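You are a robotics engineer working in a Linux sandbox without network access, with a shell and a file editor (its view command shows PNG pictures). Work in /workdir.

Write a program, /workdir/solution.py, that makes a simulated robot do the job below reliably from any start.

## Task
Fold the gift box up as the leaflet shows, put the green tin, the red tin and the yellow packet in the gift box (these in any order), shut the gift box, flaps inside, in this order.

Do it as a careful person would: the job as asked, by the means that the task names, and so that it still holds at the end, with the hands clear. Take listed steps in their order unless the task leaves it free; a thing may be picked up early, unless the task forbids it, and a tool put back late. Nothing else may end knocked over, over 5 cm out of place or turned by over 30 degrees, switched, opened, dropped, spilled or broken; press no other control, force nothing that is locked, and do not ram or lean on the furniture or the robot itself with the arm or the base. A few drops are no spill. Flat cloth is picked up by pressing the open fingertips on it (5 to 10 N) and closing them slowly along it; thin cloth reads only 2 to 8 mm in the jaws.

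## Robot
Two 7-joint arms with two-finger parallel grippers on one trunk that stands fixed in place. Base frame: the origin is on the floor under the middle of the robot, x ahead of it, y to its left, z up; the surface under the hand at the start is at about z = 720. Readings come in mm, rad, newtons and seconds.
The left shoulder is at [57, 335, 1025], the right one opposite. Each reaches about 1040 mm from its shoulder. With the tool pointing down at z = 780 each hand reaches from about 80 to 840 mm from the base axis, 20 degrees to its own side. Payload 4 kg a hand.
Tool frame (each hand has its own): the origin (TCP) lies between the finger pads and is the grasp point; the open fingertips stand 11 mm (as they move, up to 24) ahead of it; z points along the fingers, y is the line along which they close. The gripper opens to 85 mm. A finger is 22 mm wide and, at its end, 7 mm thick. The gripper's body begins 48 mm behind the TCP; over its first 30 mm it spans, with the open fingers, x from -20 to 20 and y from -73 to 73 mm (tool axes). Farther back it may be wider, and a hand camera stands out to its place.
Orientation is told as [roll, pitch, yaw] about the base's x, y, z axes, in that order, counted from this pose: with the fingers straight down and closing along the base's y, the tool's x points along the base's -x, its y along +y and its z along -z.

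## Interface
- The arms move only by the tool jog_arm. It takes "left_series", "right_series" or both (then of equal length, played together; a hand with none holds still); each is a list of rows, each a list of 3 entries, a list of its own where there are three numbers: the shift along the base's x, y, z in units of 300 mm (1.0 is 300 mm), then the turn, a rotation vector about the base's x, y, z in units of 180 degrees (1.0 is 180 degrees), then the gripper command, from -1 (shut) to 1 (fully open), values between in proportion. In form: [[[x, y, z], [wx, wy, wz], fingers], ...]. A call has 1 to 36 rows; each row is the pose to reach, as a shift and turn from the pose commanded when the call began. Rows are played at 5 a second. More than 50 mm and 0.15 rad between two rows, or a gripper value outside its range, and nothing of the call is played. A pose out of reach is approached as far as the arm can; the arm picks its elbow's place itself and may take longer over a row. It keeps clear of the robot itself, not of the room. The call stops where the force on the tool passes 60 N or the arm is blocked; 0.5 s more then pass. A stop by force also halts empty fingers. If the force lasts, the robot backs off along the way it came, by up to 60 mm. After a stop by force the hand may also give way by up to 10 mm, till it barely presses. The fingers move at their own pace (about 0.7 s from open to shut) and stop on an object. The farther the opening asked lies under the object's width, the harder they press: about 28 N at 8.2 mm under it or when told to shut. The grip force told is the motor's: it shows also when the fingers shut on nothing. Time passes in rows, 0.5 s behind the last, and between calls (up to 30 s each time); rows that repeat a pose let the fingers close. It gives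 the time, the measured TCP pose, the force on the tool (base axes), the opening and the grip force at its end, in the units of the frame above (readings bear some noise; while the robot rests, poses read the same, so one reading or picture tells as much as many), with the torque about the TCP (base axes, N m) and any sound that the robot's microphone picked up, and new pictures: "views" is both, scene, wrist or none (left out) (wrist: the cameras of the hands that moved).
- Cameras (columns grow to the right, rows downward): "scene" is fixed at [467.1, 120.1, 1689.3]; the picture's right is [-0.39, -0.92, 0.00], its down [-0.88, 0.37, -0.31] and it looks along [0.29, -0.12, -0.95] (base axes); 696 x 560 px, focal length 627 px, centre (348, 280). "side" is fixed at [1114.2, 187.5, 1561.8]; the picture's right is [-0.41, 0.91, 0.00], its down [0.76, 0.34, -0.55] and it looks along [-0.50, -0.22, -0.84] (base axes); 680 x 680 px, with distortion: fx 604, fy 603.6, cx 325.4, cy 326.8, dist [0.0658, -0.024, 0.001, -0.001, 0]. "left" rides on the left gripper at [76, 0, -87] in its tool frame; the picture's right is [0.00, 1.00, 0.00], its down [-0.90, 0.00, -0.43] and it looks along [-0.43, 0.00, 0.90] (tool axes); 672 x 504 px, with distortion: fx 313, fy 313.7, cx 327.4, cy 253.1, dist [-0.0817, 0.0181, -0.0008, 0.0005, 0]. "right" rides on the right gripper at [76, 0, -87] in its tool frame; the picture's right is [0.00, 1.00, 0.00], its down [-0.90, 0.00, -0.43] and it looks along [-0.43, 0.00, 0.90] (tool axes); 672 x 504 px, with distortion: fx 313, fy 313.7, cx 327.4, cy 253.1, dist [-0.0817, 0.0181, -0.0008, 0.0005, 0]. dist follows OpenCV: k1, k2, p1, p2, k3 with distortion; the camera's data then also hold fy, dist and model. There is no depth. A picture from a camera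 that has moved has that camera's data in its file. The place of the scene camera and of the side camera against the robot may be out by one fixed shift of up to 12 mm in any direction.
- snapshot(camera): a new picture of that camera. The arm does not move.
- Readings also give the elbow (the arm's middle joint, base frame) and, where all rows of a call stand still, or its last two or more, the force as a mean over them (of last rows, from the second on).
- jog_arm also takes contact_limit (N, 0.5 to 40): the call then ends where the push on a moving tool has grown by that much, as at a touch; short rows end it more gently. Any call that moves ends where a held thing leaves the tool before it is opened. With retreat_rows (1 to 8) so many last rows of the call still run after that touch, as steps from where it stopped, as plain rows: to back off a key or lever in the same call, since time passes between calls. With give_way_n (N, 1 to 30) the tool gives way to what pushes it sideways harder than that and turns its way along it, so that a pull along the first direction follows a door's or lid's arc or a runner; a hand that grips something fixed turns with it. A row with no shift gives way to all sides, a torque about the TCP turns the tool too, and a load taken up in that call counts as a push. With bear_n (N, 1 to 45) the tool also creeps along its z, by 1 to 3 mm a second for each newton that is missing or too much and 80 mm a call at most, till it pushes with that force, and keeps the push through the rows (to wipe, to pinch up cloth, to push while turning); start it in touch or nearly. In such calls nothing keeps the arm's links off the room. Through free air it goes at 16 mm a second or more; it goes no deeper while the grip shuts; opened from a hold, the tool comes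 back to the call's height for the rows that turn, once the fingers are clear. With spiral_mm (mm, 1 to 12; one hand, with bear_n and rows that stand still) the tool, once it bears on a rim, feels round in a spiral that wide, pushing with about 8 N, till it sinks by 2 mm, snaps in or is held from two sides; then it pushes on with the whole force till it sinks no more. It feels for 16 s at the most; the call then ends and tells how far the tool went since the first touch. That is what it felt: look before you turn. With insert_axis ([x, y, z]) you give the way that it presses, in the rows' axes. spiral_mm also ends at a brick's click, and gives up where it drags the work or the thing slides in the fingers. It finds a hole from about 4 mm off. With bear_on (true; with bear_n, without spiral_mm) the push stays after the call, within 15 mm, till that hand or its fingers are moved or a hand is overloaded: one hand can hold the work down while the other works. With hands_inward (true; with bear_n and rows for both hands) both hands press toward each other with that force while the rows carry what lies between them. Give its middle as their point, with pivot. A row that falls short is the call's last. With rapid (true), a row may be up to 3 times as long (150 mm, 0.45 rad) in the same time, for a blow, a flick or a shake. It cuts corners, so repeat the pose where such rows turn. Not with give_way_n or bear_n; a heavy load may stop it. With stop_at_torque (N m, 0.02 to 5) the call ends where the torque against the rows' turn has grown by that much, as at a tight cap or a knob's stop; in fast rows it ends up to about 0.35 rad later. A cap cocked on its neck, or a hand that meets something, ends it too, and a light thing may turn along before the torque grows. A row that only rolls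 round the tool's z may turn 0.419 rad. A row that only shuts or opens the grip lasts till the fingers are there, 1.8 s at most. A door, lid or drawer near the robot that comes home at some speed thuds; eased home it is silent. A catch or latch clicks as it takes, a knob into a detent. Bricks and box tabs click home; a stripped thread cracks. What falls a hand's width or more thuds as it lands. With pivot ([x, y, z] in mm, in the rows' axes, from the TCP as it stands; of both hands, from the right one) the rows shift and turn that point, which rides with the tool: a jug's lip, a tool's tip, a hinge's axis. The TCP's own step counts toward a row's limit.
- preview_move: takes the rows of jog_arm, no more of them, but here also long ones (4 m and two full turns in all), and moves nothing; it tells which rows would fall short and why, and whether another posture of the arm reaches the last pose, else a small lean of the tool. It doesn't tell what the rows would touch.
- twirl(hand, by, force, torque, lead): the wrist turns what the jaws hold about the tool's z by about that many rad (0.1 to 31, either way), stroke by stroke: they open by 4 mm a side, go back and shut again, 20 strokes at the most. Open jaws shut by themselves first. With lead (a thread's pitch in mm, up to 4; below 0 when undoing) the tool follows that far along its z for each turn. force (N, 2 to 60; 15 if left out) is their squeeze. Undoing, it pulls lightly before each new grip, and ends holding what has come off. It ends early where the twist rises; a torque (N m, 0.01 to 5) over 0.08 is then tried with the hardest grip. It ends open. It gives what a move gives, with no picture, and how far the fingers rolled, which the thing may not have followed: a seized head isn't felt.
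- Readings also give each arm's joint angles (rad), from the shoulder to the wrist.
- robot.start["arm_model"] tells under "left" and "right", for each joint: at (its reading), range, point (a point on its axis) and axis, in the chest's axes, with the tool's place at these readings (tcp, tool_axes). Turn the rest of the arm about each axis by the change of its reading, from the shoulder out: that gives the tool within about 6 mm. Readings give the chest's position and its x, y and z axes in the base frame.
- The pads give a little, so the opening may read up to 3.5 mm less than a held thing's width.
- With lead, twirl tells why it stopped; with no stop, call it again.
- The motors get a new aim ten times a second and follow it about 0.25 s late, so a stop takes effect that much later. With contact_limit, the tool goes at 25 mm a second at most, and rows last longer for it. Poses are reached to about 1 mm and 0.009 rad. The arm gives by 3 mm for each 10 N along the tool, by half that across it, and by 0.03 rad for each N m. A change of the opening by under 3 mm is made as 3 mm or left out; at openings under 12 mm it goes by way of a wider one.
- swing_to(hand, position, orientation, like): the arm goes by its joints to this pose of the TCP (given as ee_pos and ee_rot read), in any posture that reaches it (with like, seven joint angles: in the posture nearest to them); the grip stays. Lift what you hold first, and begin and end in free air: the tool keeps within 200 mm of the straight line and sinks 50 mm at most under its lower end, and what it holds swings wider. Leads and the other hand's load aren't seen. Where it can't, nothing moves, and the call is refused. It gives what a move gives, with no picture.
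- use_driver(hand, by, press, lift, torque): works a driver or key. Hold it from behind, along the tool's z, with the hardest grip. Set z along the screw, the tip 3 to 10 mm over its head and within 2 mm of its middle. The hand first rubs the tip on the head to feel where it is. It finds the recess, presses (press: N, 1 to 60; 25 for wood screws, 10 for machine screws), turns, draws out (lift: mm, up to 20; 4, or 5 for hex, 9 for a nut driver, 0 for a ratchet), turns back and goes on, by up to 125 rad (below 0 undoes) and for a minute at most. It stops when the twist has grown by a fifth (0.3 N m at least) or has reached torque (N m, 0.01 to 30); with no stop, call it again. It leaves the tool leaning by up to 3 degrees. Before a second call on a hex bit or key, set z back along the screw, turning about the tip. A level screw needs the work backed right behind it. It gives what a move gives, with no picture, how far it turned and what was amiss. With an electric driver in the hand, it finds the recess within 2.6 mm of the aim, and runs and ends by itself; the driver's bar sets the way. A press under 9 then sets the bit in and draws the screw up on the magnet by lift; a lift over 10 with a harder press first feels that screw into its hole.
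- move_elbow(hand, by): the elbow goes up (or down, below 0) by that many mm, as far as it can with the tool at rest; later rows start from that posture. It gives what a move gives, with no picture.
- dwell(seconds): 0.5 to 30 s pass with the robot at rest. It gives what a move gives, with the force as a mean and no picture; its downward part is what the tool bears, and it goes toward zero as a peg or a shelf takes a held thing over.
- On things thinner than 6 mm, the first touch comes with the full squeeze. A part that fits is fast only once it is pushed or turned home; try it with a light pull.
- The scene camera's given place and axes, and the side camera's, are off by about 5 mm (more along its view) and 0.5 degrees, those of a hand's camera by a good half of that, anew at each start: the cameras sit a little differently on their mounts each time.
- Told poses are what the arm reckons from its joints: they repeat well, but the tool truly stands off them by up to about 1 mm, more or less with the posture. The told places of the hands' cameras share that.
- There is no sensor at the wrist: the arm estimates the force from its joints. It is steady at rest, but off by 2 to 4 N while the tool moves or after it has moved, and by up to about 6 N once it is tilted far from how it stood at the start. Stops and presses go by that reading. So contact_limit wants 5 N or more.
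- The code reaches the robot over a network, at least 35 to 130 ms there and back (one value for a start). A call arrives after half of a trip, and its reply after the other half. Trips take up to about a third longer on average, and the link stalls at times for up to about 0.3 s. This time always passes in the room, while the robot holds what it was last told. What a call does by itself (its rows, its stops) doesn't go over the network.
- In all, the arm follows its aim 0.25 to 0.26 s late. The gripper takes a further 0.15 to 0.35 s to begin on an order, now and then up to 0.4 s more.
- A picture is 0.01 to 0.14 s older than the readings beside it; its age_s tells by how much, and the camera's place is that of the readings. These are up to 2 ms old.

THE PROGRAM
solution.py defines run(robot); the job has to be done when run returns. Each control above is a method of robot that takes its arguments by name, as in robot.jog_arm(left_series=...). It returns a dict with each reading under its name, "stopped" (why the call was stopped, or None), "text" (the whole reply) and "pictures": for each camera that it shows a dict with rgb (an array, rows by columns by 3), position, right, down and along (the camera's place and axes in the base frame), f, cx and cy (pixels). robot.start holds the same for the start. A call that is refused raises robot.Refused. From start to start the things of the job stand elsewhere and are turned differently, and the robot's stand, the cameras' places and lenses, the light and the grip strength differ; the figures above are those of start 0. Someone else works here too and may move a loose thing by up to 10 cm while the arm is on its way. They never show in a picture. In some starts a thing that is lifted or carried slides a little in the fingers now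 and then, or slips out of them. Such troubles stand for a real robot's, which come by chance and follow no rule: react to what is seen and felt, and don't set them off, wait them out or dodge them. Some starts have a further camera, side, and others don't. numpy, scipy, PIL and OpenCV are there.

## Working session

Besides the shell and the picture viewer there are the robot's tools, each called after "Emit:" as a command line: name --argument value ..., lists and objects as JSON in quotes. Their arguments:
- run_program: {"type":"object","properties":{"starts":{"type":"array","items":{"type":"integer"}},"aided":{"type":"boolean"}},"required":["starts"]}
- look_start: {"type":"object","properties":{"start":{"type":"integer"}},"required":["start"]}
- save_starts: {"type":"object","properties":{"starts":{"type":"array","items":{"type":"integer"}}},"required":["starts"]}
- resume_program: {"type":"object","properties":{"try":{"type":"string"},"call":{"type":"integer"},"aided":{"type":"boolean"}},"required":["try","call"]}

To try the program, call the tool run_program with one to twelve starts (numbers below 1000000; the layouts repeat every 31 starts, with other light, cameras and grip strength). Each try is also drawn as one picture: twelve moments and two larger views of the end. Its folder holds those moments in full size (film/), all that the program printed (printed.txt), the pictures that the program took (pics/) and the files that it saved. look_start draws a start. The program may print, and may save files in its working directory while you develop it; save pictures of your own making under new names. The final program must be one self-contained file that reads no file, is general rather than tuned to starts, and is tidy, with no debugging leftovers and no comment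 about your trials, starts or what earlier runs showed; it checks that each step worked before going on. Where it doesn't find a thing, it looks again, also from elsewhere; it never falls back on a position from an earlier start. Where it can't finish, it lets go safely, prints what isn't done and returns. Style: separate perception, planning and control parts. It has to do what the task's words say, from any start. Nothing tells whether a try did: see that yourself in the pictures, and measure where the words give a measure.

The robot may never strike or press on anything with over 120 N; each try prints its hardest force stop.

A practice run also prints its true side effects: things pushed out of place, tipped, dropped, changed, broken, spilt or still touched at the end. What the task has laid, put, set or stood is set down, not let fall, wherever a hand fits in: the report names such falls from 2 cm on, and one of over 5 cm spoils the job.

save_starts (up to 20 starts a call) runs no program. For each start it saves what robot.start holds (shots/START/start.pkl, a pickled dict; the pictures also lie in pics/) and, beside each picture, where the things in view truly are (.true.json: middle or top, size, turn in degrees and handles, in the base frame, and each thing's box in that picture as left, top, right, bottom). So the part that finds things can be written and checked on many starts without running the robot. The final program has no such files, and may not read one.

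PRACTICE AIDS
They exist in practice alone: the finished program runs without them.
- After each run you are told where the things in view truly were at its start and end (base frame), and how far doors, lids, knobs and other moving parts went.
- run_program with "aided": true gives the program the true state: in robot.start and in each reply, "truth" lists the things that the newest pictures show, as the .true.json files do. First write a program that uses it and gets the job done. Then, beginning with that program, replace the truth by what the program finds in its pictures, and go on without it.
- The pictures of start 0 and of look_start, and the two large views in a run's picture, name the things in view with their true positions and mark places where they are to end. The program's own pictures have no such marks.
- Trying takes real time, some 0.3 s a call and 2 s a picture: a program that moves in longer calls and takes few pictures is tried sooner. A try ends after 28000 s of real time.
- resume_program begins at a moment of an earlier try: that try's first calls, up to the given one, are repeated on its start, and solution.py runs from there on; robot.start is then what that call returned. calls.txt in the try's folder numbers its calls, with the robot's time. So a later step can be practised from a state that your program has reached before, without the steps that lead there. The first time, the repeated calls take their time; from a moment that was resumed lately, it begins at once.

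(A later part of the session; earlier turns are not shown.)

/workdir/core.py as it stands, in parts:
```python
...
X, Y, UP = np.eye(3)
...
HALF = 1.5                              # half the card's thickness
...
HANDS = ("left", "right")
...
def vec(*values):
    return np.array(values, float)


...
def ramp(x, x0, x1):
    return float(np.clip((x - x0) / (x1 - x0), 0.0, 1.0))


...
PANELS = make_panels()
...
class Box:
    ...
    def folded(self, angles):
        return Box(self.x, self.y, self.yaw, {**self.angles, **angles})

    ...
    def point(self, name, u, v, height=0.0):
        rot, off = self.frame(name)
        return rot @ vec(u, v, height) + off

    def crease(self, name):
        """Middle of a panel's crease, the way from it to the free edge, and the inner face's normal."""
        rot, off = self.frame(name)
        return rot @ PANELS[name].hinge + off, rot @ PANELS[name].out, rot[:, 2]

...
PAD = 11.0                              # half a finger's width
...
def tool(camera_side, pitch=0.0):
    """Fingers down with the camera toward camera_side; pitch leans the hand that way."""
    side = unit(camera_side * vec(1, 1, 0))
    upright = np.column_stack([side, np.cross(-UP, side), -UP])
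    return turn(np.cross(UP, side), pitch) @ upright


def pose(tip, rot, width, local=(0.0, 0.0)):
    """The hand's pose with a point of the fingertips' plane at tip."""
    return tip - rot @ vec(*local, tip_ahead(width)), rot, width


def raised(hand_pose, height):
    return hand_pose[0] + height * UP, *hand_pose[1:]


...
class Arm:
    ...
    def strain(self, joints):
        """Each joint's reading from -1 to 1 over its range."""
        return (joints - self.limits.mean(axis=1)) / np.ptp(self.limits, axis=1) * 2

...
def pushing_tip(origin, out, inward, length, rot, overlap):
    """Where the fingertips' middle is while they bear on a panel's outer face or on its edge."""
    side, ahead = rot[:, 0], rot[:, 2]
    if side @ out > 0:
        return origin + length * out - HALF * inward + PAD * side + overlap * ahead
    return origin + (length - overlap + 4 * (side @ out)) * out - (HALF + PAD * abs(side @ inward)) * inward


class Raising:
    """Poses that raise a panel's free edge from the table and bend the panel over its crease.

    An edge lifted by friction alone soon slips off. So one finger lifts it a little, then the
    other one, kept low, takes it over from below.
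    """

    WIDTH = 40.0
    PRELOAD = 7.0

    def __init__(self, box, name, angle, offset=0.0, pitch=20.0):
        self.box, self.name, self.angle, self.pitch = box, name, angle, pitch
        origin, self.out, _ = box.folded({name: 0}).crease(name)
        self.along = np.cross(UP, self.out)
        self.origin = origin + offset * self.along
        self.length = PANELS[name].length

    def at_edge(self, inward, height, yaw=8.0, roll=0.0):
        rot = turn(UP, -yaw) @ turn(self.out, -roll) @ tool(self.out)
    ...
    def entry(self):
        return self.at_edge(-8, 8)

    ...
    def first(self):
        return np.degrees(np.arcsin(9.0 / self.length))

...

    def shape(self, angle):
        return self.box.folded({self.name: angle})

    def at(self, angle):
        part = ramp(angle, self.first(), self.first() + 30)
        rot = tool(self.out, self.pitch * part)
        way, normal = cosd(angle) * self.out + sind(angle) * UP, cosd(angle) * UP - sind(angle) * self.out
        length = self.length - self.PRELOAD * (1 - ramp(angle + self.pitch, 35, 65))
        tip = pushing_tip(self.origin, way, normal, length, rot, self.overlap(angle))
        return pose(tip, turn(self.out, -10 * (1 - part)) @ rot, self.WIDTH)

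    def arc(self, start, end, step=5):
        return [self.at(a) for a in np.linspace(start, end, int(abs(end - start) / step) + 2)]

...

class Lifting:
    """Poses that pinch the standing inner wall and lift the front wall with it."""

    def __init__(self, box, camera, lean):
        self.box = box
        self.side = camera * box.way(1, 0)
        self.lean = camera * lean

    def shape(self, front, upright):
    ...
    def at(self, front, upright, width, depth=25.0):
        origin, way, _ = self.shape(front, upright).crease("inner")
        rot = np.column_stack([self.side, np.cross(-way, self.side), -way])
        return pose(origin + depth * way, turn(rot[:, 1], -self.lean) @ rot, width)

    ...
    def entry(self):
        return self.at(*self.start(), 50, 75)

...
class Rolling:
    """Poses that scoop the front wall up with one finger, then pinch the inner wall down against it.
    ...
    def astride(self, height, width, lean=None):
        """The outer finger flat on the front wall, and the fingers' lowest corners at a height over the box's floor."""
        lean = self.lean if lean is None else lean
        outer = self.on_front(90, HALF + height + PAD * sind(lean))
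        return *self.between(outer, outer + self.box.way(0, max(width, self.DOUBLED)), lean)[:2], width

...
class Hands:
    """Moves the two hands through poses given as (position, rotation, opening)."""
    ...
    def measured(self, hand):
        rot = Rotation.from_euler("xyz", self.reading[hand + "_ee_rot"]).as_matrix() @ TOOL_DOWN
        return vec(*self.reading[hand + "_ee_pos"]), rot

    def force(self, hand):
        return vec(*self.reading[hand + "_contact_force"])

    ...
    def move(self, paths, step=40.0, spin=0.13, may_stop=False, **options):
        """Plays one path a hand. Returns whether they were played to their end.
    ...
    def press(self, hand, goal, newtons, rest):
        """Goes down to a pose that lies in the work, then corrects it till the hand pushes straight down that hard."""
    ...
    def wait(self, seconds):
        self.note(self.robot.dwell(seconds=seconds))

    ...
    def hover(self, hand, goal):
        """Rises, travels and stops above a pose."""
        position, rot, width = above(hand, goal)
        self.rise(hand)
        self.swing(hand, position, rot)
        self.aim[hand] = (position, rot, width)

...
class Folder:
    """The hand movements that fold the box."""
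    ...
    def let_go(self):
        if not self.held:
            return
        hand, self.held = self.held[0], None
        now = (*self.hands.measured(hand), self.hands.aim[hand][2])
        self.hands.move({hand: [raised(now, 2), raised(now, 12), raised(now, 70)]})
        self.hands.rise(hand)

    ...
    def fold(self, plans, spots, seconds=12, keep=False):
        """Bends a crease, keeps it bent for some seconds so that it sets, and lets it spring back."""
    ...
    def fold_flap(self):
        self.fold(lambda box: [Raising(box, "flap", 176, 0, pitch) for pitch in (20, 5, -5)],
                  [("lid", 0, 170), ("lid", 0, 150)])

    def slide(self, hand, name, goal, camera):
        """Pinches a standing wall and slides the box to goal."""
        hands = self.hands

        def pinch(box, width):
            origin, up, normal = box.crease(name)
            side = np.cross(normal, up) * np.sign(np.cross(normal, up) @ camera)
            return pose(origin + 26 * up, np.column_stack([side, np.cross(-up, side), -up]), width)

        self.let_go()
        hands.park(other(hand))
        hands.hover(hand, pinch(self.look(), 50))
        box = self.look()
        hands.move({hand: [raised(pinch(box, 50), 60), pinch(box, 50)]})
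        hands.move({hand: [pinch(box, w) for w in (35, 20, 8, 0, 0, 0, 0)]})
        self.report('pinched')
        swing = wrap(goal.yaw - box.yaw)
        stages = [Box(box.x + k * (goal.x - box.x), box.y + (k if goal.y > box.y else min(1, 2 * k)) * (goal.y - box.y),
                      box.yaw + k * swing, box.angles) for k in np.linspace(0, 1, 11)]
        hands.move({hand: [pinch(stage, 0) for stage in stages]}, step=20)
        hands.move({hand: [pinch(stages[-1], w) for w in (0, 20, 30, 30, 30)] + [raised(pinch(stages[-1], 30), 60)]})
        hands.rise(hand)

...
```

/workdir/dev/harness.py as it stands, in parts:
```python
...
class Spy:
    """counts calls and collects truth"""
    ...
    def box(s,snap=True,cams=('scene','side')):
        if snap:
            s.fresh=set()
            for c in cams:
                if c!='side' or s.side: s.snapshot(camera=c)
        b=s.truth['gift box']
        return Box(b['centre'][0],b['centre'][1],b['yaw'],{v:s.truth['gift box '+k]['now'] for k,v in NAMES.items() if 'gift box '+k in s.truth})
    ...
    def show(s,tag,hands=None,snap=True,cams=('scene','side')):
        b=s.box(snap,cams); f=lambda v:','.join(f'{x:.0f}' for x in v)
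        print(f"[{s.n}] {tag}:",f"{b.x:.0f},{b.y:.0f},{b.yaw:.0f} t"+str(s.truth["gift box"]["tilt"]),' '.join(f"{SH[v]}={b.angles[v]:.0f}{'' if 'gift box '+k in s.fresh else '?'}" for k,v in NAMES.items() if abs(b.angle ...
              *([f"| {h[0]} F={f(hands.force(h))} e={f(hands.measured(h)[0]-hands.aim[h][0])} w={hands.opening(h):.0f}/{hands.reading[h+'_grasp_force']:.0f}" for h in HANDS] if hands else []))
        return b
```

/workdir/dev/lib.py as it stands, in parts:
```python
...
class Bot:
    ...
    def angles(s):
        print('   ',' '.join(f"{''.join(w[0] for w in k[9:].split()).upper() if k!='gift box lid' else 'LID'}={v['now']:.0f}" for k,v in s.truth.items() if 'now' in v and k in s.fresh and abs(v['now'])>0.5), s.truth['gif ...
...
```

Emit:
resume_program --try "032_start26" --call 197 --aided true

```text
start 26: the program ran to its end; ended at 700 s after 128 calls; force stops 0; side effects: none; picture: runs/040_start26/film.png
truly, at the start (base frame, mm): gift box middle [486.0, -71.0, 721.0], turned 175.0 degrees; green tin middle [678.0, 298.0, 735.0], turned -55.0 degrees; gift box inside top [486.0, -72.0, 723.0], turned 175.0 degrees; red tin middle [600.0, 244.0, 735.0], turned -55.0 degrees; yellow packet middle [518.0, 187.0, 735.0], turned -55.0 degrees; narrow parts board middle [596.0, 241.0, 723.0], turned -55.0 degrees; gift box left side middle [599.0, -81.0, 721.0], turned to -0.0 degrees (shut 90.0, open 0.0); gift box back wall middle [477.0, -174.0, 721.0], turned to -0.0 degrees (shut 90.0, open 0.0); gift box left back ear middle [590.0, -183.0, 721.0], turned to 0.0 degrees (shut 90.0, open 0.0); gift box front wall middle [496.0, 32.0, 721.0], turned to -0.0 degrees (shut 90.0, open 0.0); gift box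 inner wall middle [501.0, 91.0, 721.0], turned to -0.0 degrees (shut 90.0, open 0.0); gift box left front ear middle [608.0, 21.0, 721.0], turned to -0.0 degrees (shut 90.0, open 0.0); gift box right side middle [374.0, -60.0, 721.0], turned to -0.0 degrees (shut 90.0, open 0.0); gift box lid middle [468.0, -271.0, 721.0], turned to 0.0 degrees (shut 90.0, open 0.0); gift box right back ear middle [365.0, -162.0, 721.0], turned to 0.0 degrees (shut 90.0, open 0.0); gift box left lid wing middle [569.0, -284.0, 721.0], turned to 0.0 degrees (shut 90.0, open 0.0)
truly, at the end (base frame, mm): gift box middle [474.0, -111.0, 722.0], turned -178.0 degrees; green tin middle [678.0, 298.0, 735.0], turned -55.0 degrees; gift box inside top [474.0, -112.0, 723.0], turned -178.0 degrees; red tin middle [600.0, 244.0, 735.0], turned -55.0 degrees; yellow packet middle [518.0, 187.0, 735.0], turned -55.0 degrees; gift box lid flap middle [485.0, -378.0, 743.0], turned to 102.0 degrees (shut 90.0, open 0.0); gift box right lid wing middle [403.0, -318.0, 742.0], turned to 96.7 degrees (shut 90.0, open 0.0); gift box left lid wing middle [562.0, -312.0, 742.0], turned to 96.0 degrees (shut 90.0, open 0.0); gift box lid middle [482.0, -312.0, 721.0], turned to 0.0 degrees (shut 90.0, open 0.0); gift box right back ear middle [420.0, -187.0, 748.0], turned to 88.3 degrees (shut 90.0, open 0.0); gift box left back ear middle [534.0, -181.0, 748.0], turned to 90.1 degrees (shut 90.0, open 0.0); gift box back wall middle [478.0, -214.0, 722.0], turned to -0.0 degrees (shut 90.0, open 0.0); gift box right side middle [388.0, -114.0, 748.0], turned to 89.8 degrees (shut 90.0, open 0.0); gift box left side middle [561.0, -107.0, 748.0], turned to 89.8 degrees (shut 90.0, open 0.0); gift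 box wall top middle [471.0, -37.0, 775.0], turned to 87.7 degrees (shut 90.0, open 0.0); gift box inner wall middle [471.0, -41.0, 749.0], turned to 91.6 degrees (shut 90.0, open 0.0)
truly, parts that move: gift box left side turns from 90 (shut) to 0 (open) degrees: -0 at the start, -0 to 90.4 on the way, 89.8 at the end; gift box back wall turns from 90 (shut) to 0 (open) degrees: -0 at the start, -0.5 to 0.4 on the way, -0 at the end; gift box left back ear turns from 90 (shut) to 0 (open) degrees: 0 at the start, 0 to 90.4 on the way, 90.1 at the end; gift box front wall turns from 90 (shut) to 0 (open) degrees: -0 at the start, -0 to 90.5 on the way, 89.5 at the end; gift box inner wall turns from 90 (shut) to 0 (open) degrees: -0 at the start, -0 to 108.4 on the way, 91.6 at the end; gift box left front ear turns from 90 (shut) to 0 (open) degrees: -0 at the start, -0 to 91.9 on the way, 89.6 at the end; gift box right side turns from 90 (shut) to 0 (open) degrees: -0 at the start, -0 to 90 on the way, 89.8 at the end; gift box lid turns from 90 (shut) to 0 (open) degrees: 0 at the start, -0.4 to 0.2 on the way, 0 at the end
share 30 (0, 'left') [ 468. -285.  749.] lean 30.0
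[210] -15: 475,-240,180 t0 front=90 top=98 inner=18 | l F=-1,2,6 e=0,0,5 w=40/2 | r F=-2,-1,37 e=0,-0,14 w=0/14
[213] -10: 475,-240,180 t0 front=90 top=98 inner=34 | l F=1,2,2 e=1,0,3 w=47/4 | r F=-2,-1,38 e=0,-0,14 w=0/14
[216] -6: 475,-240,180 t0 front=90 top=97 inner=62 | l F=2,2,2 e=1,-0,1 w=28/7 | r F=-2,-1,38 e=0,-0,14 w=0/14
[219] None: 475,-240,180 t0 front=90 top=72 inner=108 | l F=1,1,2 e=0,1,2 w=10/20 | r F=-2,-1,38 e=0,-0,14 w=0/14
[220] heard: click, click
[222] leaned: 474,-240,180 t0 front=90 top=81 inner=99 | l F=8,2,8 e=6,1,6 w=10/20 | r F=-2,-1,38 e=0,0,14 w=0/14
[226] pressed: 474,-240,180 t0 front=90 top=89 inner=92 | l F=3,3,32 e=5,-4,21 w=10/21 | r F=-3,-1,40 e=0,0,14 w=0/14
locked True
[232] free: 475,-240,180 t0 front=90 top=89 inner=91
[242] pinched: 474,-237,180 t0 front=90 top=89 inner=92 | l F=-0,1,1 e=-0,0,-0 w=10/24 | r F=0,0,1 e=0,0,-0 w=0/17
[247] slid: 475,-108,180 t0 front=90 top=88 inner=92
share 40 (1, 'right') [ 521. -260.  750.] lean 20.0
push 12.4
[267] bent: 474,-110,-177 t0 front=90? top=88? inner=92 NW=162 | l F=5,2,27 e=13,-5,27 w=0/13 | r F=-0,-1,4 e=0,-1,1 w=38/0
[271] NW: 474,-110,-177 t0 front=90? top=88? inner=92 NW=97
share 50 (0, 'right') [ 453. -311.  750.] lean 20.0
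push 10.5
[293] bent: 474,-111,-178 t0 front=90? top=88? inner=92 NW=97 FW=160 | l F=-1,2,28 e=4,-9,27 w=0/14 | r F=3,1,4 e=1,0,1 w=40/0
[297] FW: 474,-111,-178 t0 front=90? top=88? inner=92 NW=97 FW=96
share 50 (0, 'right') [ 479. -273.  750.] lean 20.0
push 11.9
[319] bent: 474,-111,-178 t0 front=90? top=88 inner=92 flap=170 NW=97 FW=96 | l F=-2,3,30 e=5,-8,27 w=0/14 | r F=1,-3,6 e=0,-1,1 w=40/0
[325] flap: 474,-111,-178 t0 front=90? top=88 inner=92 flap=102 NW=97 FW=96
```

```bash
cd /workdir
python - <<'EOF'
s=open('core.py').read()
s=s.replace('''    WIDTH = 40.0
    PRELOAD = 7.0
''','''    WIDTH = 40.0
    PRELOAD = 7.0
    LEANING = 30.0                      # the panel's first degrees, during which the hand leans over
''')
s=s.replace('''        part = ramp(angle, self.first(), self.first() + 30)
''','''        part = ramp(angle, self.first(), self.first() + self.LEANING)
''')
s=s.replace('''        length = self.length - self.PRELOAD * (1 - ramp(angle + self.pitch, 35, 65))
        tip = pushing_tip(self.origin, way, normal, length, rot, self.overlap(angle))
''','''        tip = pushing_tip(self.origin, way, normal, self.length - self.preload(angle), rot, self.overlap(angle))
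''')
s=s.replace('''    def shape(self, angle):
        return self.box.folded({self.name: angle})
''','''    def preload(self, angle):
        return self.PRELOAD * (1 - ramp(angle + self.pitch, 35, 65))

    def shape(self, angle):
        return self.box.folded({self.name: angle})
''')
s=s.replace('''class Lifting:''','''class Erecting(Raising):
    """Raising for the back wall, which is lifted by the end of the lid."""

    LEANING = 9.0

    def __init__(self, box, pitch):
        super().__init__(box, "back", 93, 0.0, pitch)
        self.length += PANELS["lid"].length + HALF

    def overlap(self, angle):
        return 4.5 + 10 * ramp(angle, self.first(), 12) + 15 * ramp(angle, 12, 50)

    def preload(self, angle):
        return self.PRELOAD * (1 - ramp(angle, 4, 12))

    def bend(self):
        return self.arc(self.first() + 1, 12, 1) + self.arc(16, self.angle)

    def release(self):
        back = self.arc(self.angle, 40, 10)
        return back + [(back[-1][0] + 45 * self.out, *back[-1][1:])]

    def outline(self):
        return [self.entry(), self.at(12), self.at(50), self.at(self.angle), self.release()[-1]]


class Lifting:''')
s=s.replace('''    def slide(''','''    def erect_back(self):
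        self.fold(lambda box: [Erecting(box, pitch) for pitch in (35,)], [("base", 0, 0), ("base", 0, -20)], 6)

    def slide(''')
open('core.py','w').write(s)
EOF
cat > solution.py <<'EOF'
import sys; sys.path.insert(0,'/workdir/dev')
from harness import *
def run(robot):
    spy=Spy(robot,325); hands=Hands(spy); f=Folder(hands,lambda: spy.box())
    f.report=lambda tag: spy.show(str(tag),hands)
    f.verbose=6
    try:
        f.erect_back(); f.let_go(); spy.show('erect')
    except Trouble as e: print('TROUBLE',e,[hands.arms[h].strain(vec(*hands.reading[h+'_joint angles'])).round(2) for h in HANDS])
EOF
```

```text
(no output)
```

Emit:
resume_program --try "040_start26" --call 325 --aided true

```text
start 26: the program ran to its end; ended at 745 s after 43 calls; force stops 0; side effects: none; picture: runs/041_start26/film.png
truly, at the start (base frame, mm): gift box middle [486.0, -71.0, 721.0], turned 175.0 degrees; green tin middle [678.0, 298.0, 735.0], turned -55.0 degrees; gift box inside top [486.0, -72.0, 723.0], turned 175.0 degrees; red tin middle [600.0, 244.0, 735.0], turned -55.0 degrees; yellow packet middle [518.0, 187.0, 735.0], turned -55.0 degrees; narrow parts board middle [596.0, 241.0, 723.0], turned -55.0 degrees; gift box left side middle [599.0, -81.0, 721.0], turned to -0.0 degrees (shut 90.0, open 0.0); gift box back wall middle [477.0, -174.0, 721.0], turned to -0.0 degrees (shut 90.0, open 0.0); gift box left back ear middle [590.0, -183.0, 721.0], turned to 0.0 degrees (shut 90.0, open 0.0); gift box front wall middle [496.0, 32.0, 721.0], turned to -0.0 degrees (shut 90.0, open 0.0); gift box inner wall middle [501.0, 91.0, 721.0], turned to -0.0 degrees (shut 90.0, open 0.0); gift box left front ear middle [608.0, 21.0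, 721.0], turned to -0.0 degrees (shut 90.0, open 0.0); gift box right side middle [374.0, -60.0, 721.0], turned to -0.0 degrees (shut 90.0, open 0.0); gift box lid middle [468.0, -271.0, 721.0], turned to 0.0 degrees (shut 90.0, open 0.0); gift box right back ear middle [365.0, -162.0, 721.0], turned to 0.0 degrees (shut 90.0, open 0.0); gift box left lid wing middle [569.0, -284.0, 721.0], turned to 0.0 degrees (shut 90.0, open 0.0)
truly, at the end (base frame, mm): gift box middle [475.0, -110.0, 721.0], turned -178.0 degrees; green tin middle [678.0, 298.0, 735.0], turned -55.0 degrees; gift box inside top [475.0, -112.0, 723.0], turned -178.0 degrees; red tin middle [600.0, 244.0, 735.0], turned -55.0 degrees; yellow packet middle [518.0, 187.0, 735.0], turned -55.0 degrees; gift box lid flap middle [483.0, -319.0, 862.0], turned to 101.9 degrees (shut 90.0, open 0.0); gift box wall top middle [473.0, -36.0, 775.0], turned to 88.1 degrees (shut 90.0, open 0.0); gift box lid middle [481.0, -282.0, 802.0], turned to 0.2 degrees (shut 90.0, open 0.0); gift box right lid wing middle [402.0, -274.0, 819.0], turned to 97.1 degrees (shut 90.0, open 0.0); gift box left lid wing middle [561.0, -268.0, 819.0], turned to 95.8 degrees (shut 90.0, open 0.0); gift box inner wall middle [473.0, -40.0, 749.0], turned to 91.2 degrees (shut 90.0, open 0.0); gift box front wall middle [473.0, -33.0, 748.0], turned to 89.5 degrees (shut 90.0, open 0.0); gift box right side middle [389.0, -113.0, 748.0], turned to 89.8 degrees (shut 90.0, open 0.0); gift box left side middle [562.0, -107.0, 748.0], turned to 89.8 degrees (shut 90.0, open 0.0); gift box right front ear middle [415.0, -39.0, 748.0], turned to 89.6 degrees (shut 90.0, open 0.0); gift box left front ear middle [530.0, -34.0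, 748.0], turned to 89.6 degrees (shut 90.0, open 0.0)
truly, parts that move: gift box left side turns from 90 (shut) to 0 (open) degrees: -0 at the start, -0 to 90.4 on the way, 89.8 at the end; gift box back wall turns from 90 (shut) to 0 (open) degrees: -0 at the start, -0.7 to 86.7 on the way, 40 at the end; gift box left back ear turns from 90 (shut) to 0 (open) degrees: 0 at the start, 0 to 90.4 on the way, 90.1 at the end; gift box front wall turns from 90 (shut) to 0 (open) degrees: -0 at the start, -0 to 90.5 on the way, 89.5 at the end; gift box inner wall turns from 90 (shut) to 0 (open) degrees: -0 at the start, -0 to 108.4 on the way, 91.2 at the end; gift box left front ear turns from 90 (shut) to 0 (open) degrees: -0 at the start, -0 to 91.9 on the way, 89.6 at the end; gift box right side turns from 90 (shut) to 0 (open) degrees: -0 at the start, -0 to 90 on the way, 89.8 at the end; gift box lid turns from 90 (shut) to 0 (open) degrees: 0 at the start, -0.4 to 14.2 on the way, 0.2 at the end
share 50 (0, 'right') [ 474. -102.  749.] lean 20.0
push 11.4
[341] 0: 475,-110,-178 t0 front=89 top=88 inner=91 lid=3 flap=104 NW=97? FW=96? | l F=-2,5,30 e=3,-4,20 w=0/17 | r F=0,-10,0 e=-1,-5,0 w=39/0
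[344] 6: 475,-110,-178 t0 front=90 top=88 inner=91 lid=3 flap=104 NW=97? FW=96? | l F=-3,6,32 e=3,-4,20 w=0/17 | r F=1,-8,2 e=-0,-6,-1 w=40/0
[347] 12: 475,-110,-178 t0 front=90 top=88 inner=91 lid=6 flap=102 NW=97? FW=96? | l F=-3,6,32 e=3,-3,20 w=0/18 | r F=0,-4,-0 e=0,-2,-0 w=40/1
[350] 18: 475,-110,-178 t0 front=90 top=88 inner=91 lid=14 flap=102 NW=97? FW=96? | l F=-3,5,31 e=3,-4,20 w=0/18 | r F=2,-2,1 e=-1,-0,-1 w=40/0
[353] 24: 475,-110,-178 t0 front=90 top=88 inner=91 lid=12 flap=102 NW=97? FW=96? | l F=-2,5,31 e=3,-4,20 w=0/17 | r F=1,-2,1 e=-1,0,-1 w=40/1
[356] 30: 475,-110,-178 t0 front=90 top=88 inner=91 back=81 lid=10 flap=102 NW=97? FW=96? | l F=-3,5,30 e=3,-4,20 w=0/17 | r F=1,-2,-0 e=-0,-0,-0 w=39/0
[359] 36: 475,-110,-178 t0 front=89 top=88 inner=91 back=86 lid=10 flap=102 NW=97? FW=96? | l F=-2,5,31 e=3,-4,20 w=0/18 | r F=-1,-0,0 e=0,-1,0 w=39/0
[362] bent: 475,-110,-178 t0 front=89 top=88 inner=91 back=87 lid=9 flap=102 NW=97? FW=96? | l F=-2,4,30 e=3,-4,20 w=0/17 | r F=-1,0,1 e=0,-1,0 w=39/0
[368] erect: 475,-110,-178 t0 front=90 top=88 inner=91 back=40? flap=102 NW=97 FW=96
```

```bash
cd /workdir; cat > solution.py <<'EOF'
import sys; sys.path.insert(0,'/workdir/dev')
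from harness import *
def run(robot):
    spy=Spy(robot,368); hands=Hands(spy); f=Folder(hands,lambda: spy.box())
    show=lambda tag: spy.show(str(tag),hands)
    try:
        box=spy.box(); box.angles['back']=40
        r=Rolling(box,45); r.ALONG=30
        def pin(h,w):
            return *r.astride(h,0)[:2],w
        hands.hover('left',pin(18,40))
        hands.move({'left':[pin(90,40)]*2+[pin(18,40)]+[pin(18,w) for w in (25,12,0,0,0,0)]})
        e=Erecting(box,35)
        entry=(e.at(35)[0]+45*e.out,*e.at(35)[1:])
        hands.hover('right',entry)
        hands.move({'right':[entry]+e.arc(35,90)},spin=0.08); show('up')
        def lid(a,d,b=90,pitch=25,extra=0):
            o,way,n=box.folded({'back':b,'lid':a}).crease('lid')
            rot=tool(e.out,pitch)
            return pose(o+d*way-(HALF+PAD*abs(rot[:,0]@n)-extra)*n,rot,40)
        for a0 in (10,30,50):
            hands.move({'right':[lid(a,114,pitch=35-a/5) for a in range(a0-10,a0+6,5)]},spin=0.08); show(a0+5)
        hands.move({'left':[pin(18,30)]*4+[(pin(18,30)[0]-100*pin(18,30)[1][:,2],*pin(18,30)[1:])]}); show('released')
        for a in (60,65,70,75,80,85,90,93):
            hands.move({'right':[lid(a,114)]*2}); show(a)
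        hands.wait(10); show('waited')
        for a in (90,85,80,70,55):
            hands.move({'right':[lid(a,114)]*2}); show(a)
    except Trouble as e: print('TROUBLE',e,[hands.arms[h].strain(vec(*hands.reading[h+'_joint angles'])).round(2) for h in HANDS])
EOF
```

```text
(no output)
```

Emit:
resume_program --try "041_start26" --call 368 --aided true

```text
start 26: the program ran to its end; ended at 794 s after 62 calls; force stops 0; side effects: gift box lid is still touched; picture: runs/042_start26/film.png
truly, at the start (base frame, mm): gift box middle [486.0, -71.0, 721.0], turned 175.0 degrees; green tin middle [678.0, 298.0, 735.0], turned -55.0 degrees; gift box inside top [486.0, -72.0, 723.0], turned 175.0 degrees; red tin middle [600.0, 244.0, 735.0], turned -55.0 degrees; yellow packet middle [518.0, 187.0, 735.0], turned -55.0 degrees; narrow parts board middle [596.0, 241.0, 723.0], turned -55.0 degrees; gift box left side middle [599.0, -81.0, 721.0], turned to -0.0 degrees (shut 90.0, open 0.0); gift box back wall middle [477.0, -174.0, 721.0], turned to -0.0 degrees (shut 90.0, open 0.0); gift box left back ear middle [590.0, -183.0, 721.0], turned to 0.0 degrees (shut 90.0, open 0.0); gift box front wall middle [496.0, 32.0, 721.0], turned to -0.0 degrees (shut 90.0, open 0.0); gift box inner wall middle [501.0, 91.0, 721.0], turned to -0.0 degrees (shut 90.0, open 0.0); gift box left front ear middle [608.0, 21.0, 721.0], turned to -0.0 degrees (shut 90.0, open 0.0); gift box right side middle [374.0, -60.0, 721.0], turned to -0.0 degrees (shut 90.0, open 0.0); gift box lid middle [468.0, -271.0, 721.0], turned to 0.0 degrees (shut 90.0, open 0.0); gift box right back ear middle [365.0, -162.0, 721.0], turned to 0.0 degrees (shut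 90.0, open 0.0); gift box left lid wing middle [569.0, -284.0, 721.0], turned to 0.0 degrees (shut 90.0, open 0.0)
truly, at the end (base frame, mm): gift box middle [477.0, -102.0, 721.0], turned -176.0 degrees; green tin middle [678.0, 298.0, 735.0], turned -55.0 degrees; red tin middle [600.0, 244.0, 735.0], turned -55.0 degrees; yellow packet middle [518.0, 187.0, 735.0], turned -55.0 degrees; gift box lid middle [479.0, -126.0, 816.0], turned to 61.8 degrees (shut 90.0, open 0.0); gift box lid flap middle [474.0, -59.0, 837.0], turned to 101.4 degrees (shut 90.0, open 0.0); gift box right lid wing middle [398.0, -118.0, 801.0], turned to 97.0 degrees (shut 90.0, open 0.0); gift box left lid wing middle [558.0, -106.0, 801.0], turned to 95.7 degrees (shut 90.0, open 0.0); gift box wall top middle [472.0, -29.0, 775.0], turned to 87.1 degrees (shut 90.0, open 0.0); gift box right side middle [391.0, -108.0, 748.0], turned to 89.7 degrees (shut 90.0, open 0.0); gift box inner wall middle [472.0, -32.0, 749.0], turned to 92.1 degrees (shut 90.0, open 0.0); gift box back wall middle [483.0, -182.0, 748.0], turned to 82.9 degrees (shut 90.0, open 0.0); gift box front wall middle [471.0, -25.0, 748.0], turned to 89.5 degrees (shut 90.0, open 0.0); gift box right back ear middle [425.0, -179.0, 748.0], turned to 89.2 degrees (shut 90.0, open 0.0); gift box left side middle [563.0, -96.0, 748.0], turned to 89.7 degrees (shut 90.0, open 0.0); gift box left back ear middle [539.0, -171.0, 748.0], turned to 89.2 degrees (shut 90.0, open 0.0)
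truly, parts that move: gift box left side turns from 90 (shut) to 0 (open) degrees: -0 at the start, -0 to 89.8 on the way, 89.7 at the end; gift box back wall turns from 90 (shut) to 0 (open) degrees: -0 at the start, -0 to 90.5 on the way, 82.9 at the end; gift box left back ear turns from 90 (shut) to 0 (open) degrees: 0 at the start, 0 to 90.2 on the way, 89.2 at the end; gift box front wall turns from 90 (shut) to 0 (open) degrees: -0 at the start, -0 to 90.4 on the way, 89.5 at the end; gift box inner wall turns from 90 (shut) to 0 (open) degrees: -0 at the start, -0 to 92.4 on the way, 92.1 at the end; gift box left front ear turns from 90 (shut) to 0 (open) degrees: -0 at the start, -0 to 89.6 on the way, 89.6 at the end; gift box right side turns from 90 (shut) to 0 (open) degrees: -0 at the start, -0 to 89.8 on the way, 89.7 at the end; gift box lid turns from 90 (shut) to 0 (open) degrees: 0 at the start, 0 to 92.6 on the way, 61.8 at the end
 e=-0,0,0 w=40/0
[382] 35: 476,-110,-178 t1 front=90 top=88 inner=92 back=90 lid=34 flap=102 NW=97 FW=96 | l F=-0,3,-0 e=-0,0,-0 w=10/24 | r F=0,-2,0 e=0,0,0 w=39/0
[385] 55: 476,-110,-178 t1 front=90 top=88 inner=92 back=90 lid=54 flap=102 NW=115 FW=96 | l F=-0,3,0 e=-0,0,-0 w=10/24 | r F=1,-2,3 e=-1,0,0 w=40/0
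[388] released: 478,-107,-175 t0 front=90 top=87 inner=92 back=90 lid=54 flap=102 NW=97 FW=96 | l F=-1,1,-1 e=0,0,0 w=30/0 | r F=2,-0,2 e=-1,0,0 w=39/0
[391] 60: 477,-104,-175 t0 front=90 top=87 inner=92 back=90 lid=58 flap=102 NW=97 FW=96 | l F=-1,1,-0 e=0,0,0 w=30/0 | r F=1,-0,5 e=-1,1,1 w=39/0
[394] 65: 477,-104,-175 t0 front=90 top=87 inner=92 back=90 lid=63 flap=102 NW=97 FW=96 | l F=-1,1,0 e=0,0,0 w=30/0 | r F=1,-1,5 e=-1,1,0 w=40/0
[397] 70: 477,-103,-176 t0 front=90 top=87 inner=92 back=90 lid=68 flap=102 NW=97 FW=96 | l F=-1,1,0 e=0,0,0 w=30/0 | r F=0,0,4 e=-1,1,-0 w=39/0
[400] 75: 477,-103,-176 t0 front=90 top=87 inner=92 back=90 lid=73 flap=102 NW=97 FW=96 | l F=-1,1,-0 e=0,0,0 w=30/0 | r F=-1,-0,5 e=-1,1,1 w=39/0
[403] 80: 477,-103,-176 t0 front=90 top=87 inner=92 back=90 lid=79 flap=102 NW=97 FW=96 | l F=-1,1,0 e=0,0,0 w=30/0 | r F=0,1,3 e=-1,0,0 w=39/0
[406] 85: 477,-102,-176 t0 front=90 top=87 inner=92 back=90 lid=84 flap=102 NW=97 FW=96 | l F=-1,1,0 e=0,0,0 w=30/0 | r F=1,1,2 e=-1,0,-0 w=39/0
[409] 90: 477,-102,-176 t0 front=90 top=87 inner=92 back=90 lid=90 flap=101 NW=97 FW=96 | l F=-1,1,-0 e=0,0,0 w=30/0 | r F=1,0,2 e=-1,1,0 w=39/0
[412] 93: 477,-102,-176 t0 front=90 top=87 inner=92 back=90 lid=93 flap=101 NW=97 FW=96 | l F=-1,1,0 e=0,0,0 w=30/0 | r F=1,0,4 e=-1,0,0 w=39/1
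[415] waited: 477,-102,-176 t0 front=90 top=87 inner=92 back=90 lid=93 flap=101 NW=97 FW=96 | l F=-1,1,0 e=0,0,0 w=30/0 | r F=1,1,3 e=-1,0,1 w=39/0
[418] 90: 477,-102,-176 t0 front=90 top=87 inner=92 back=90 lid=90 flap=101 NW=97 FW=96 | l F=-1,1,0 e=0,0,0 w=30/0 | r F=-1,1,1 e=-1,1,1 w=39/0
[421] 85: 477,-102,-176 t0 front=90 top=87 inner=92 back=89 lid=86 flap=101 NW=97 FW=96 | l F=-1,1,-0 e=0,0,0 w=30/0 | r F=-1,1,-1 e=-1,0,0 w=40/0
[424] 80: 477,-102,-176 t0 front=90 top=87 inner=92 back=87 lid=83 flap=101 NW=97 FW=96 | l F=-1,1,0 e=0,0,0 w=30/0 | r F=0,2,1 e=-0,0,0 w=40/0
[427] 70: 477,-102,-176 t0 front=90 top=87 inner=92 back=86 lid=74 flap=101 NW=97 FW=96 | l F=-1,1,0 e=0,0,0 w=30/0 | r F=0,2,0 e=-0,0,0 w=39/0
[430] 55: 477,-102,-176 t0 front=90 top=87 inner=92 back=83 lid=62 flap=101 NW=97 FW=96 | l F=-1,1,-0 e=0,0,0 w=30/0 | r F=0,1,1 e=-1,0,0 w=39/0
```

```bash
cd /workdir
python - <<'EOF'
s=open('core.py').read()
s=s.replace('Raising(box, "flap", 176, 0, pitch)','Raising(box, "flap", 149, 0, pitch)')
open('core.py','w').write(s)
EOF
cat > solution.py <<'EOF'
import sys; sys.path.insert(0,'/workdir/dev')
from harness import *
def run(robot):
    spy=Spy(robot,297); hands=Hands(spy); f=Folder(hands,lambda: spy.box())
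    p,R,w=hands.aim['left']; hands.aim['left']=(p-vec(4,-9,27),R,0); f.held=('left',None)
    f.report=lambda tag: spy.show(str(tag),hands)
    try:
        f.let_go(); f.fold_flap(); spy.show('flap')
        f.erect_back(); f.let_go(); spy.show('erect')
    except Trouble as e: print('TROUBLE',e,[hands.arms[h].strain(vec(*hands.reading[h+'_joint angles'])).round(2) for h in HANDS])
EOF
```

```text
(no output)
```

Emit:
resume_program --try "040_start26" --call 297 --aided true

```text
start 26: the program ran to its end; ended at 753 s after 53 calls; force stops 0; side effects: none; picture: runs/043_start26/film.png
truly, at the start (base frame, mm): gift box middle [486.0, -71.0, 721.0], turned 175.0 degrees; green tin middle [678.0, 298.0, 735.0], turned -55.0 degrees; gift box inside top [486.0, -72.0, 723.0], turned 175.0 degrees; red tin middle [600.0, 244.0, 735.0], turned -55.0 degrees; yellow packet middle [518.0, 187.0, 735.0], turned -55.0 degrees; narrow parts board middle [596.0, 241.0, 723.0], turned -55.0 degrees; gift box left side middle [599.0, -81.0, 721.0], turned to -0.0 degrees (shut 90.0, open 0.0); gift box back wall middle [477.0, -174.0, 721.0], turned to -0.0 degrees (shut 90.0, open 0.0); gift box left back ear middle [590.0, -183.0, 721.0], turned to 0.0 degrees (shut 90.0, open 0.0); gift box front wall middle [496.0, 32.0, 721.0], turned to -0.0 degrees (shut 90.0, open 0.0); gift box inner wall middle [501.0, 91.0, 721.0], turned to -0.0 degrees (shut 90.0, open 0.0); gift box left front ear middle [608.0, 21.0, 721.0], turned to -0.0 degrees (shut 90.0, open 0.0); gift box right side middle [374.0, -60.0, 721.0], turned to -0.0 degrees (shut 90.0, open 0.0); gift box lid middle [468.0, -271.0, 721.0], turned to 0.0 degrees (shut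 90.0, open 0.0); gift box right back ear middle [365.0, -162.0, 721.0], turned to 0.0 degrees (shut 90.0, open 0.0); gift box left lid wing middle [569.0, -284.0, 721.0], turned to 0.0 degrees (shut 90.0, open 0.0)
truly, at the end (base frame, mm): gift box middle [475.0, -109.0, 721.0], turned -178.0 degrees; green tin middle [678.0, 298.0, 735.0], turned -55.0 degrees; gift box inside top [475.0, -111.0, 723.0], turned -178.0 degrees; red tin middle [600.0, 244.0, 735.0], turned -55.0 degrees; yellow packet middle [518.0, 187.0, 735.0], turned -55.0 degrees; gift box lid flap middle [483.0, -322.0, 865.0], turned to 88.2 degrees (shut 90.0, open 0.0); gift box wall top middle [472.0, -36.0, 775.0], turned to 88.0 degrees (shut 90.0, open 0.0); gift box lid middle [481.0, -281.0, 801.0], turned to 1.0 degrees (shut 90.0, open 0.0); gift box right lid wing middle [402.0, -274.0, 819.0], turned to 97.1 degrees (shut 90.0, open 0.0); gift box left lid wing middle [561.0, -268.0, 819.0], turned to 95.8 degrees (shut 90.0, open 0.0); gift box inner wall middle [472.0, -39.0, 749.0], turned to 91.2 degrees (shut 90.0, open 0.0); gift box front wall middle [472.0, -32.0, 748.0], turned to 89.5 degrees (shut 90.0, open 0.0); gift box left side middle [561.0, -106.0, 748.0], turned to 89.8 degrees (shut 90.0, open 0.0); gift box left front ear middle [529.0, -34.0, 748.0], turned to 89.6 degrees (shut 90.0, open 0.0); gift box right side middle [388.0, -113.0, 748.0], turned to 89.8 degrees (shut 90.0, open 0.0); gift box right front ear middle [415.0, -38.0, 748.0], turned to 89.6 degrees (shut 90.0, open 0.0)
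truly, parts that move: gift box left side turns from 90 (shut) to 0 (open) degrees: -0 at the start, -0 to 90.4 on the way, 89.8 at the end; gift box back wall turns from 90 (shut) to 0 (open) degrees: -0 at the start, -0.7 to 85.9 on the way, 39.3 at the end; gift box left back ear turns from 90 (shut) to 0 (open) degrees: 0 at the start, 0 to 90.4 on the way, 90.1 at the end; gift box front wall turns from 90 (shut) to 0 (open) degrees: -0 at the start, -0 to 90.5 on the way, 89.5 at the end; gift box inner wall turns from 90 (shut) to 0 (open) degrees: -0 at the start, -0 to 108.4 on the way, 91.2 at the end; gift box left front ear turns from 90 (shut) to 0 (open) degrees: -0 at the start, -0 to 91.9 on the way, 89.6 at the end; gift box right side turns from 90 (shut) to 0 (open) degrees: -0 at the start, -0 to 90 on the way, 89.8 at the end; gift box lid turns from 90 (shut) to 0 (open) degrees: 0 at the start, -0.4 to 11.1 on the way, 1 at the end
share 50 (0, 'right') [ 479. -271.  750.] lean 20.0
push 12.0
[319] bent: 475,-110,-178 t0 top=88 inner=91 flap=148 NW=97 FW=96 | l F=-1,4,29 e=7,-7,27 w=0/14 | r F=1,-3,4 e=-0,-1,0 w=40/1
[323] flap: 475,-110,-178 t0 top=88 inner=91 flap=88 NW=97 FW=96
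share 50 (0, 'right') [ 476. -102.  749.] lean 20.0
push 11.9
[344] bent: 475,-109,-178 t0 front=89 top=88 inner=91 back=86 lid=10 flap=88 NW=97? FW=96? | l F=-0,2,33 e=5,-7,24 w=0/18 | r F=-1,-1,1 e=-0,-0,0 w=39/0
[350] erect: 475,-109,-178 t0 front=90 top=88 inner=91 back=39? flap=88 NW=97 FW=96
```

```bash
cd /workdir; cat > solution.py <<'EOF'
import sys; sys.path.insert(0,'/workdir/dev')
from harness import *
def run(robot):
    spy=Spy(robot,350); hands=Hands(spy); f=Folder(hands,lambda: spy.box())
    show=lambda tag: spy.show(str(tag),hands)
    try:
        box=spy.box(); box.angles['back']=40
        rot=tool(box.way(0,-1),20)
        touch=pose(box.point('base',0,-68.4+3.5,54.7+13.1*np.tan(np.radians(20))),rot,0,(-PAD,0))
        hands.hover('left',touch)
        hands.move({'left':[raised(touch,70),raised(touch,8)]})
        hands.press('left',raised(touch,-12),18,hands.force('left')); show('held')
        e=Erecting(box,35)
        entry=(e.at(33)[0]+45*e.out,*e.at(33)[1:])
        hands.hover('right',entry)
        hands.move({'right':[entry]+e.arc(33,90)},spin=0.08); show('up')
        def lid(a,d,b=90,pitch=30,extra=0):
            o,way,n=box.folded({'back':b,'lid':a}).crease('lid')
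            rot=tool(e.out,pitch)
            return pose(o+d*way-(HALF+PAD*abs(rot[:,0]@n)-extra)*n,rot,40)
        hands.move({'right':[lid(a,114-a/4,pitch=35-a/10) for a in range(0,56,5)]},spin=0.08); show(55)
        for a in (62,68,74,80):
            hands.move({'right':[lid(a,100)]*2}); show(a)
        now=(*hands.measured('left'),0)
        hands.move({'left':[raised(now,2),(now[0]+8*UP+box.way(0,-15),*now[1:]),(now[0]+60*UP+box.way(0,-60),*now[1:])]}); show('L away')
        for a in (86,92):
            hands.move({'right':[lid(a,100)]*2}); show(a)
        hands.wait(10); show('waited')
        for a in (88,80,60):
            hands.move({'right':[lid(a,100)]*2}); show(a)
        for k in range(3):
            hands.wait(30); show('rest')
    except Trouble as e: print('TROUBLE',e,[hands.arms[h].strain(vec(*hands.reading[h+'_joint angles'])).round(2) for h in HANDS])
EOF
```

```text
(no output)
```

Emit:
resume_program --try "043_start26" --call 350 --aided true

```text
start 26: the program ran to its end; ended at 896 s after 57 calls; force stops 0; side effects: gift box lid is still touched; picture: runs/044_start26/film.png
truly, at the start (base frame, mm): gift box middle [486.0, -71.0, 721.0], turned 175.0 degrees; green tin middle [678.0, 298.0, 735.0], turned -55.0 degrees; gift box inside top [486.0, -72.0, 723.0], turned 175.0 degrees; red tin middle [600.0, 244.0, 735.0], turned -55.0 degrees; yellow packet middle [518.0, 187.0, 735.0], turned -55.0 degrees; narrow parts board middle [596.0, 241.0, 723.0], turned -55.0 degrees; gift box left side middle [599.0, -81.0, 721.0], turned to -0.0 degrees (shut 90.0, open 0.0); gift box back wall middle [477.0, -174.0, 721.0], turned to -0.0 degrees (shut 90.0, open 0.0); gift box left back ear middle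 [590.0, -183.0, 721.0], turned to 0.0 degrees (shut 90.0, open 0.0); gift box front wall middle [496.0, 32.0, 721.0], turned to -0.0 degrees (shut 90.0, open 0.0); gift box inner wall middle [501.0, 91.0, 721.0], turned to -0.0 degrees (shut 90.0, open 0.0); gift box left front ear middle [608.0, 21.0, 721.0], turned to -0.0 degrees (shut 90.0, open 0.0); gift box right side middle [374.0, -60.0, 721.0], turned to -0.0 degrees (shut 90.0, open 0.0); gift box lid middle [468.0, -271.0, 721.0], turned to 0.0 degrees (shut 90.0, open 0.0); gift box right back ear middle [365.0, -162.0, 721.0], turned to 0.0 degrees (shut 90.0, open 0.0); gift box left lid wing middle [569.0, -284.0, 721.0], turned to 0.0 degrees (shut 90.0, open 0.0)
truly, at the end (base frame, mm): gift box middle [475.0, -108.0, 721.0], turned -178.0 degrees; green tin middle [678.0, 298.0, 735.0], turned -55.0 degrees; red tin middle [600.0, 244.0, 735.0], turned -55.0 degrees; yellow packet middle [518.0, 187.0, 735.0], turned -55.0 degrees; gift box lid middle [475.0, -127.0, 809.0], turned to 66.7 degrees (shut 90.0, open 0.0); gift box lid flap middle [473.0, -54.0, 825.0], turned to 88.5 degrees (shut 90.0, open 0.0); gift box right lid wing middle [396.0, -118.0, 793.0], turned to 96.9 degrees (shut 90.0, open 0.0); gift box left lid wing middle [555.0, -112.0, 793.0], turned to 95.6 degrees (shut 90.0, open 0.0); gift box wall top middle [472.0, -35.0, 775.0], turned to 88.0 degrees (shut 90.0, open 0.0); gift box inner wall middle [472.0, -39.0, 749.0], turned to 91.3 degrees (shut 90.0, open 0.0); gift box back wall middle [478.0, -187.0, 748.0], turned to 84.2 degrees (shut 90.0, open 0.0); gift box front wall middle [472.0, -31.0, 748.0], turned to 89.5 degrees (shut 90.0, open 0.0); gift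 box left side middle [561.0, -105.0, 748.0], turned to 89.7 degrees (shut 90.0, open 0.0); gift box right side middle [388.0, -111.0, 748.0], turned to 89.7 degrees (shut 90.0, open 0.0); gift box left back ear middle [535.0, -180.0, 748.0], turned to 89.2 degrees (shut 90.0, open 0.0); gift box right back ear middle [420.0, -184.0, 748.0], turned to 89.2 degrees (shut 90.0, open 0.0)
truly, parts that move: gift box left side turns from 90 (shut) to 0 (open) degrees: -0 at the start, -0 to 89.9 on the way, 89.7 at the end; gift box back wall turns from 90 (shut) to 0 (open) degrees: -0 at the start, -0.1 to 90.5 on the way, 84.2 at the end; gift box left back ear turns from 90 (shut) to 0 (open) degrees: 0 at the start, 0 to 90.2 on the way, 89.2 at the end; gift box front wall turns from 90 (shut) to 0 (open) degrees: -0 at the start, -0 to 90.5 on the way, 89.5 at the end; gift box inner wall turns from 90 (shut) to 0 (open) degrees: -0 at the start, -0 to 91.3 on the way, 91.3 at the end; gift box left front ear turns from 90 (shut) to 0 (open) degrees: -0 at the start, -0 to 90.1 on the way, 89.8 at the end; gift box right side turns from 90 (shut) to 0 (open) degrees: -0 at the start, -0 to 89.8 on the way, 89.7 at the end; gift box lid turns from 90 (shut) to 0 (open) degrees: 0 at the start, -0.1 to 91.2 on the way, 66.7 at the end
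[358] held: 475,-109,-178 t0 front=90 top=88 inner=91 flap=88 NW=97 FW=96 | l F=-1,2,16 e=3,-3,11 w=0/14 | r F=-0,0,2 e=-0,0,0 w=39/0
[362] up: 475,-109,-178 t1 front=90 top=88 inner=91 back=85 lid=7 flap=88 NW=97 FW=96 | l F=-1,2,17 e=3,-2,10 w=0/14 | r F=2,-1,1 e=-0,0,1 w=39/0
[365] 55: 475,-109,-178 t0 front=90 top=88 inner=91 back=90 lid=54 flap=88 NW=97 FW=96 | l F=-2,3,17 e=3,-2,10 w=0/14 | r F=3,0,3 e=0,-1,1 w=40/0
[368] 62: 475,-109,-178 t0 front=90 top=88 inner=91 back=90 lid=61 flap=88 NW=97 FW=96 | l F=-0,3,17 e=3,-2,10 w=0/14 | r F=2,-1,3 e=0,-0,1 w=40/0
[371] 68: 475,-109,-178 t0 front=90 top=88 inner=91 back=90 lid=67 flap=100 NW=97 FW=96 | l F=-1,4,17 e=3,-2,10 w=0/13 | r F=1,-1,4 e=0,-1,1 w=40/0
[374] 74: 475,-109,-178 t0 front=90 top=88 inner=91 back=90 lid=73 flap=103 NW=97 FW=96 | l F=-1,4,17 e=3,-2,10 w=0/14 | r F=2,-0,3 e=0,-0,1 w=39/0
[377] 80: 475,-109,-178 t0 front=90 top=88 inner=91 back=90 lid=79 flap=104 NW=97 FW=96 | l F=-1,4,17 e=3,-2,10 w=0/14 | r F=-0,-1,4 e=0,-1,1 w=40/1
[380] L away: 475,-109,-178 t0 front=90 top=88 inner=91 back=90 lid=79 flap=97 NW=97 FW=96 | l F=1,0,-1 e=-0,0,-0 w=0/18 | r F=-1,0,2 e=0,-0,0 w=40/0
[383] 86: 475,-109,-178 t0 front=90 top=88 inner=91 back=90 lid=85 flap=94 NW=97 FW=96 | l F=0,1,-1 e=0,-0,0 w=0/18 | r F=0,-1,2 e=0,-0,0 w=39/0
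[386] 92: 475,-109,-178 t0 front=90 top=88 inner=91 back=90 lid=91 flap=89 NW=97 FW=96 | l F=0,1,-1 e=0,0,0 w=0/18 | r F=0,1,3 e=0,-0,1 w=40/0
[389] waited: 475,-109,-178 t0 front=90 top=88 inner=91 back=90 lid=91 flap=89 NW=97 FW=96 | l F=0,1,-1 e=0,-0,0 w=0/18 | r F=0,1,3 e=0,-0,1 w=39/0
[392] 88: 475,-109,-178 t0 front=90 top=88 inner=91 back=88 lid=90 flap=89 NW=97 FW=96 | l F=0,1,-1 e=0,-0,0 w=0/17 | r F=0,0,1 e=-0,0,1 w=39/0
[395] 80: 475,-109,-178 t0 front=90 top=88 inner=91 back=87 lid=83 flap=93 NW=97 FW=96 | l F=0,1,-1 e=0,-0,0 w=0/18 | r F=0,-0,-0 e=0,-0,-0 w=39/0
[398] 60: 475,-108,-178 t0 front=90 top=88 inner=91 back=84 lid=67 flap=89 NW=97 FW=96 | l F=-0,1,-1 e=0,-0,0 w=0/17 | r F=2,0,1 e=0,-0,1 w=39/0
[401] rest: 475,-108,-178 t0 front=90 top=88 inner=91 back=84 lid=67 flap=88 NW=97 FW=96 | l F=-0,1,-1 e=0,-0,0 w=0/18 | r F=2,0,2 e=0,-0,0 w=39/0
[404] rest: 475,-108,-178 t0 front=90 top=88 inner=91 back=84 lid=67 flap=88 NW=97 FW=96 | l F=-0,1,-1 e=0,-0,0 w=0/18 | r F=2,1,2 e=0,-0,0 w=39/0
[407] rest: 475,-108,-178 t0 front=90 top=88 inner=91 back=84 lid=67 flap=88 NW=97 FW=96 | l F=0,1,-1 e=0,-0,0 w=0/18 | r F=2,0,2 e=0,-0,0 w=39/0
```

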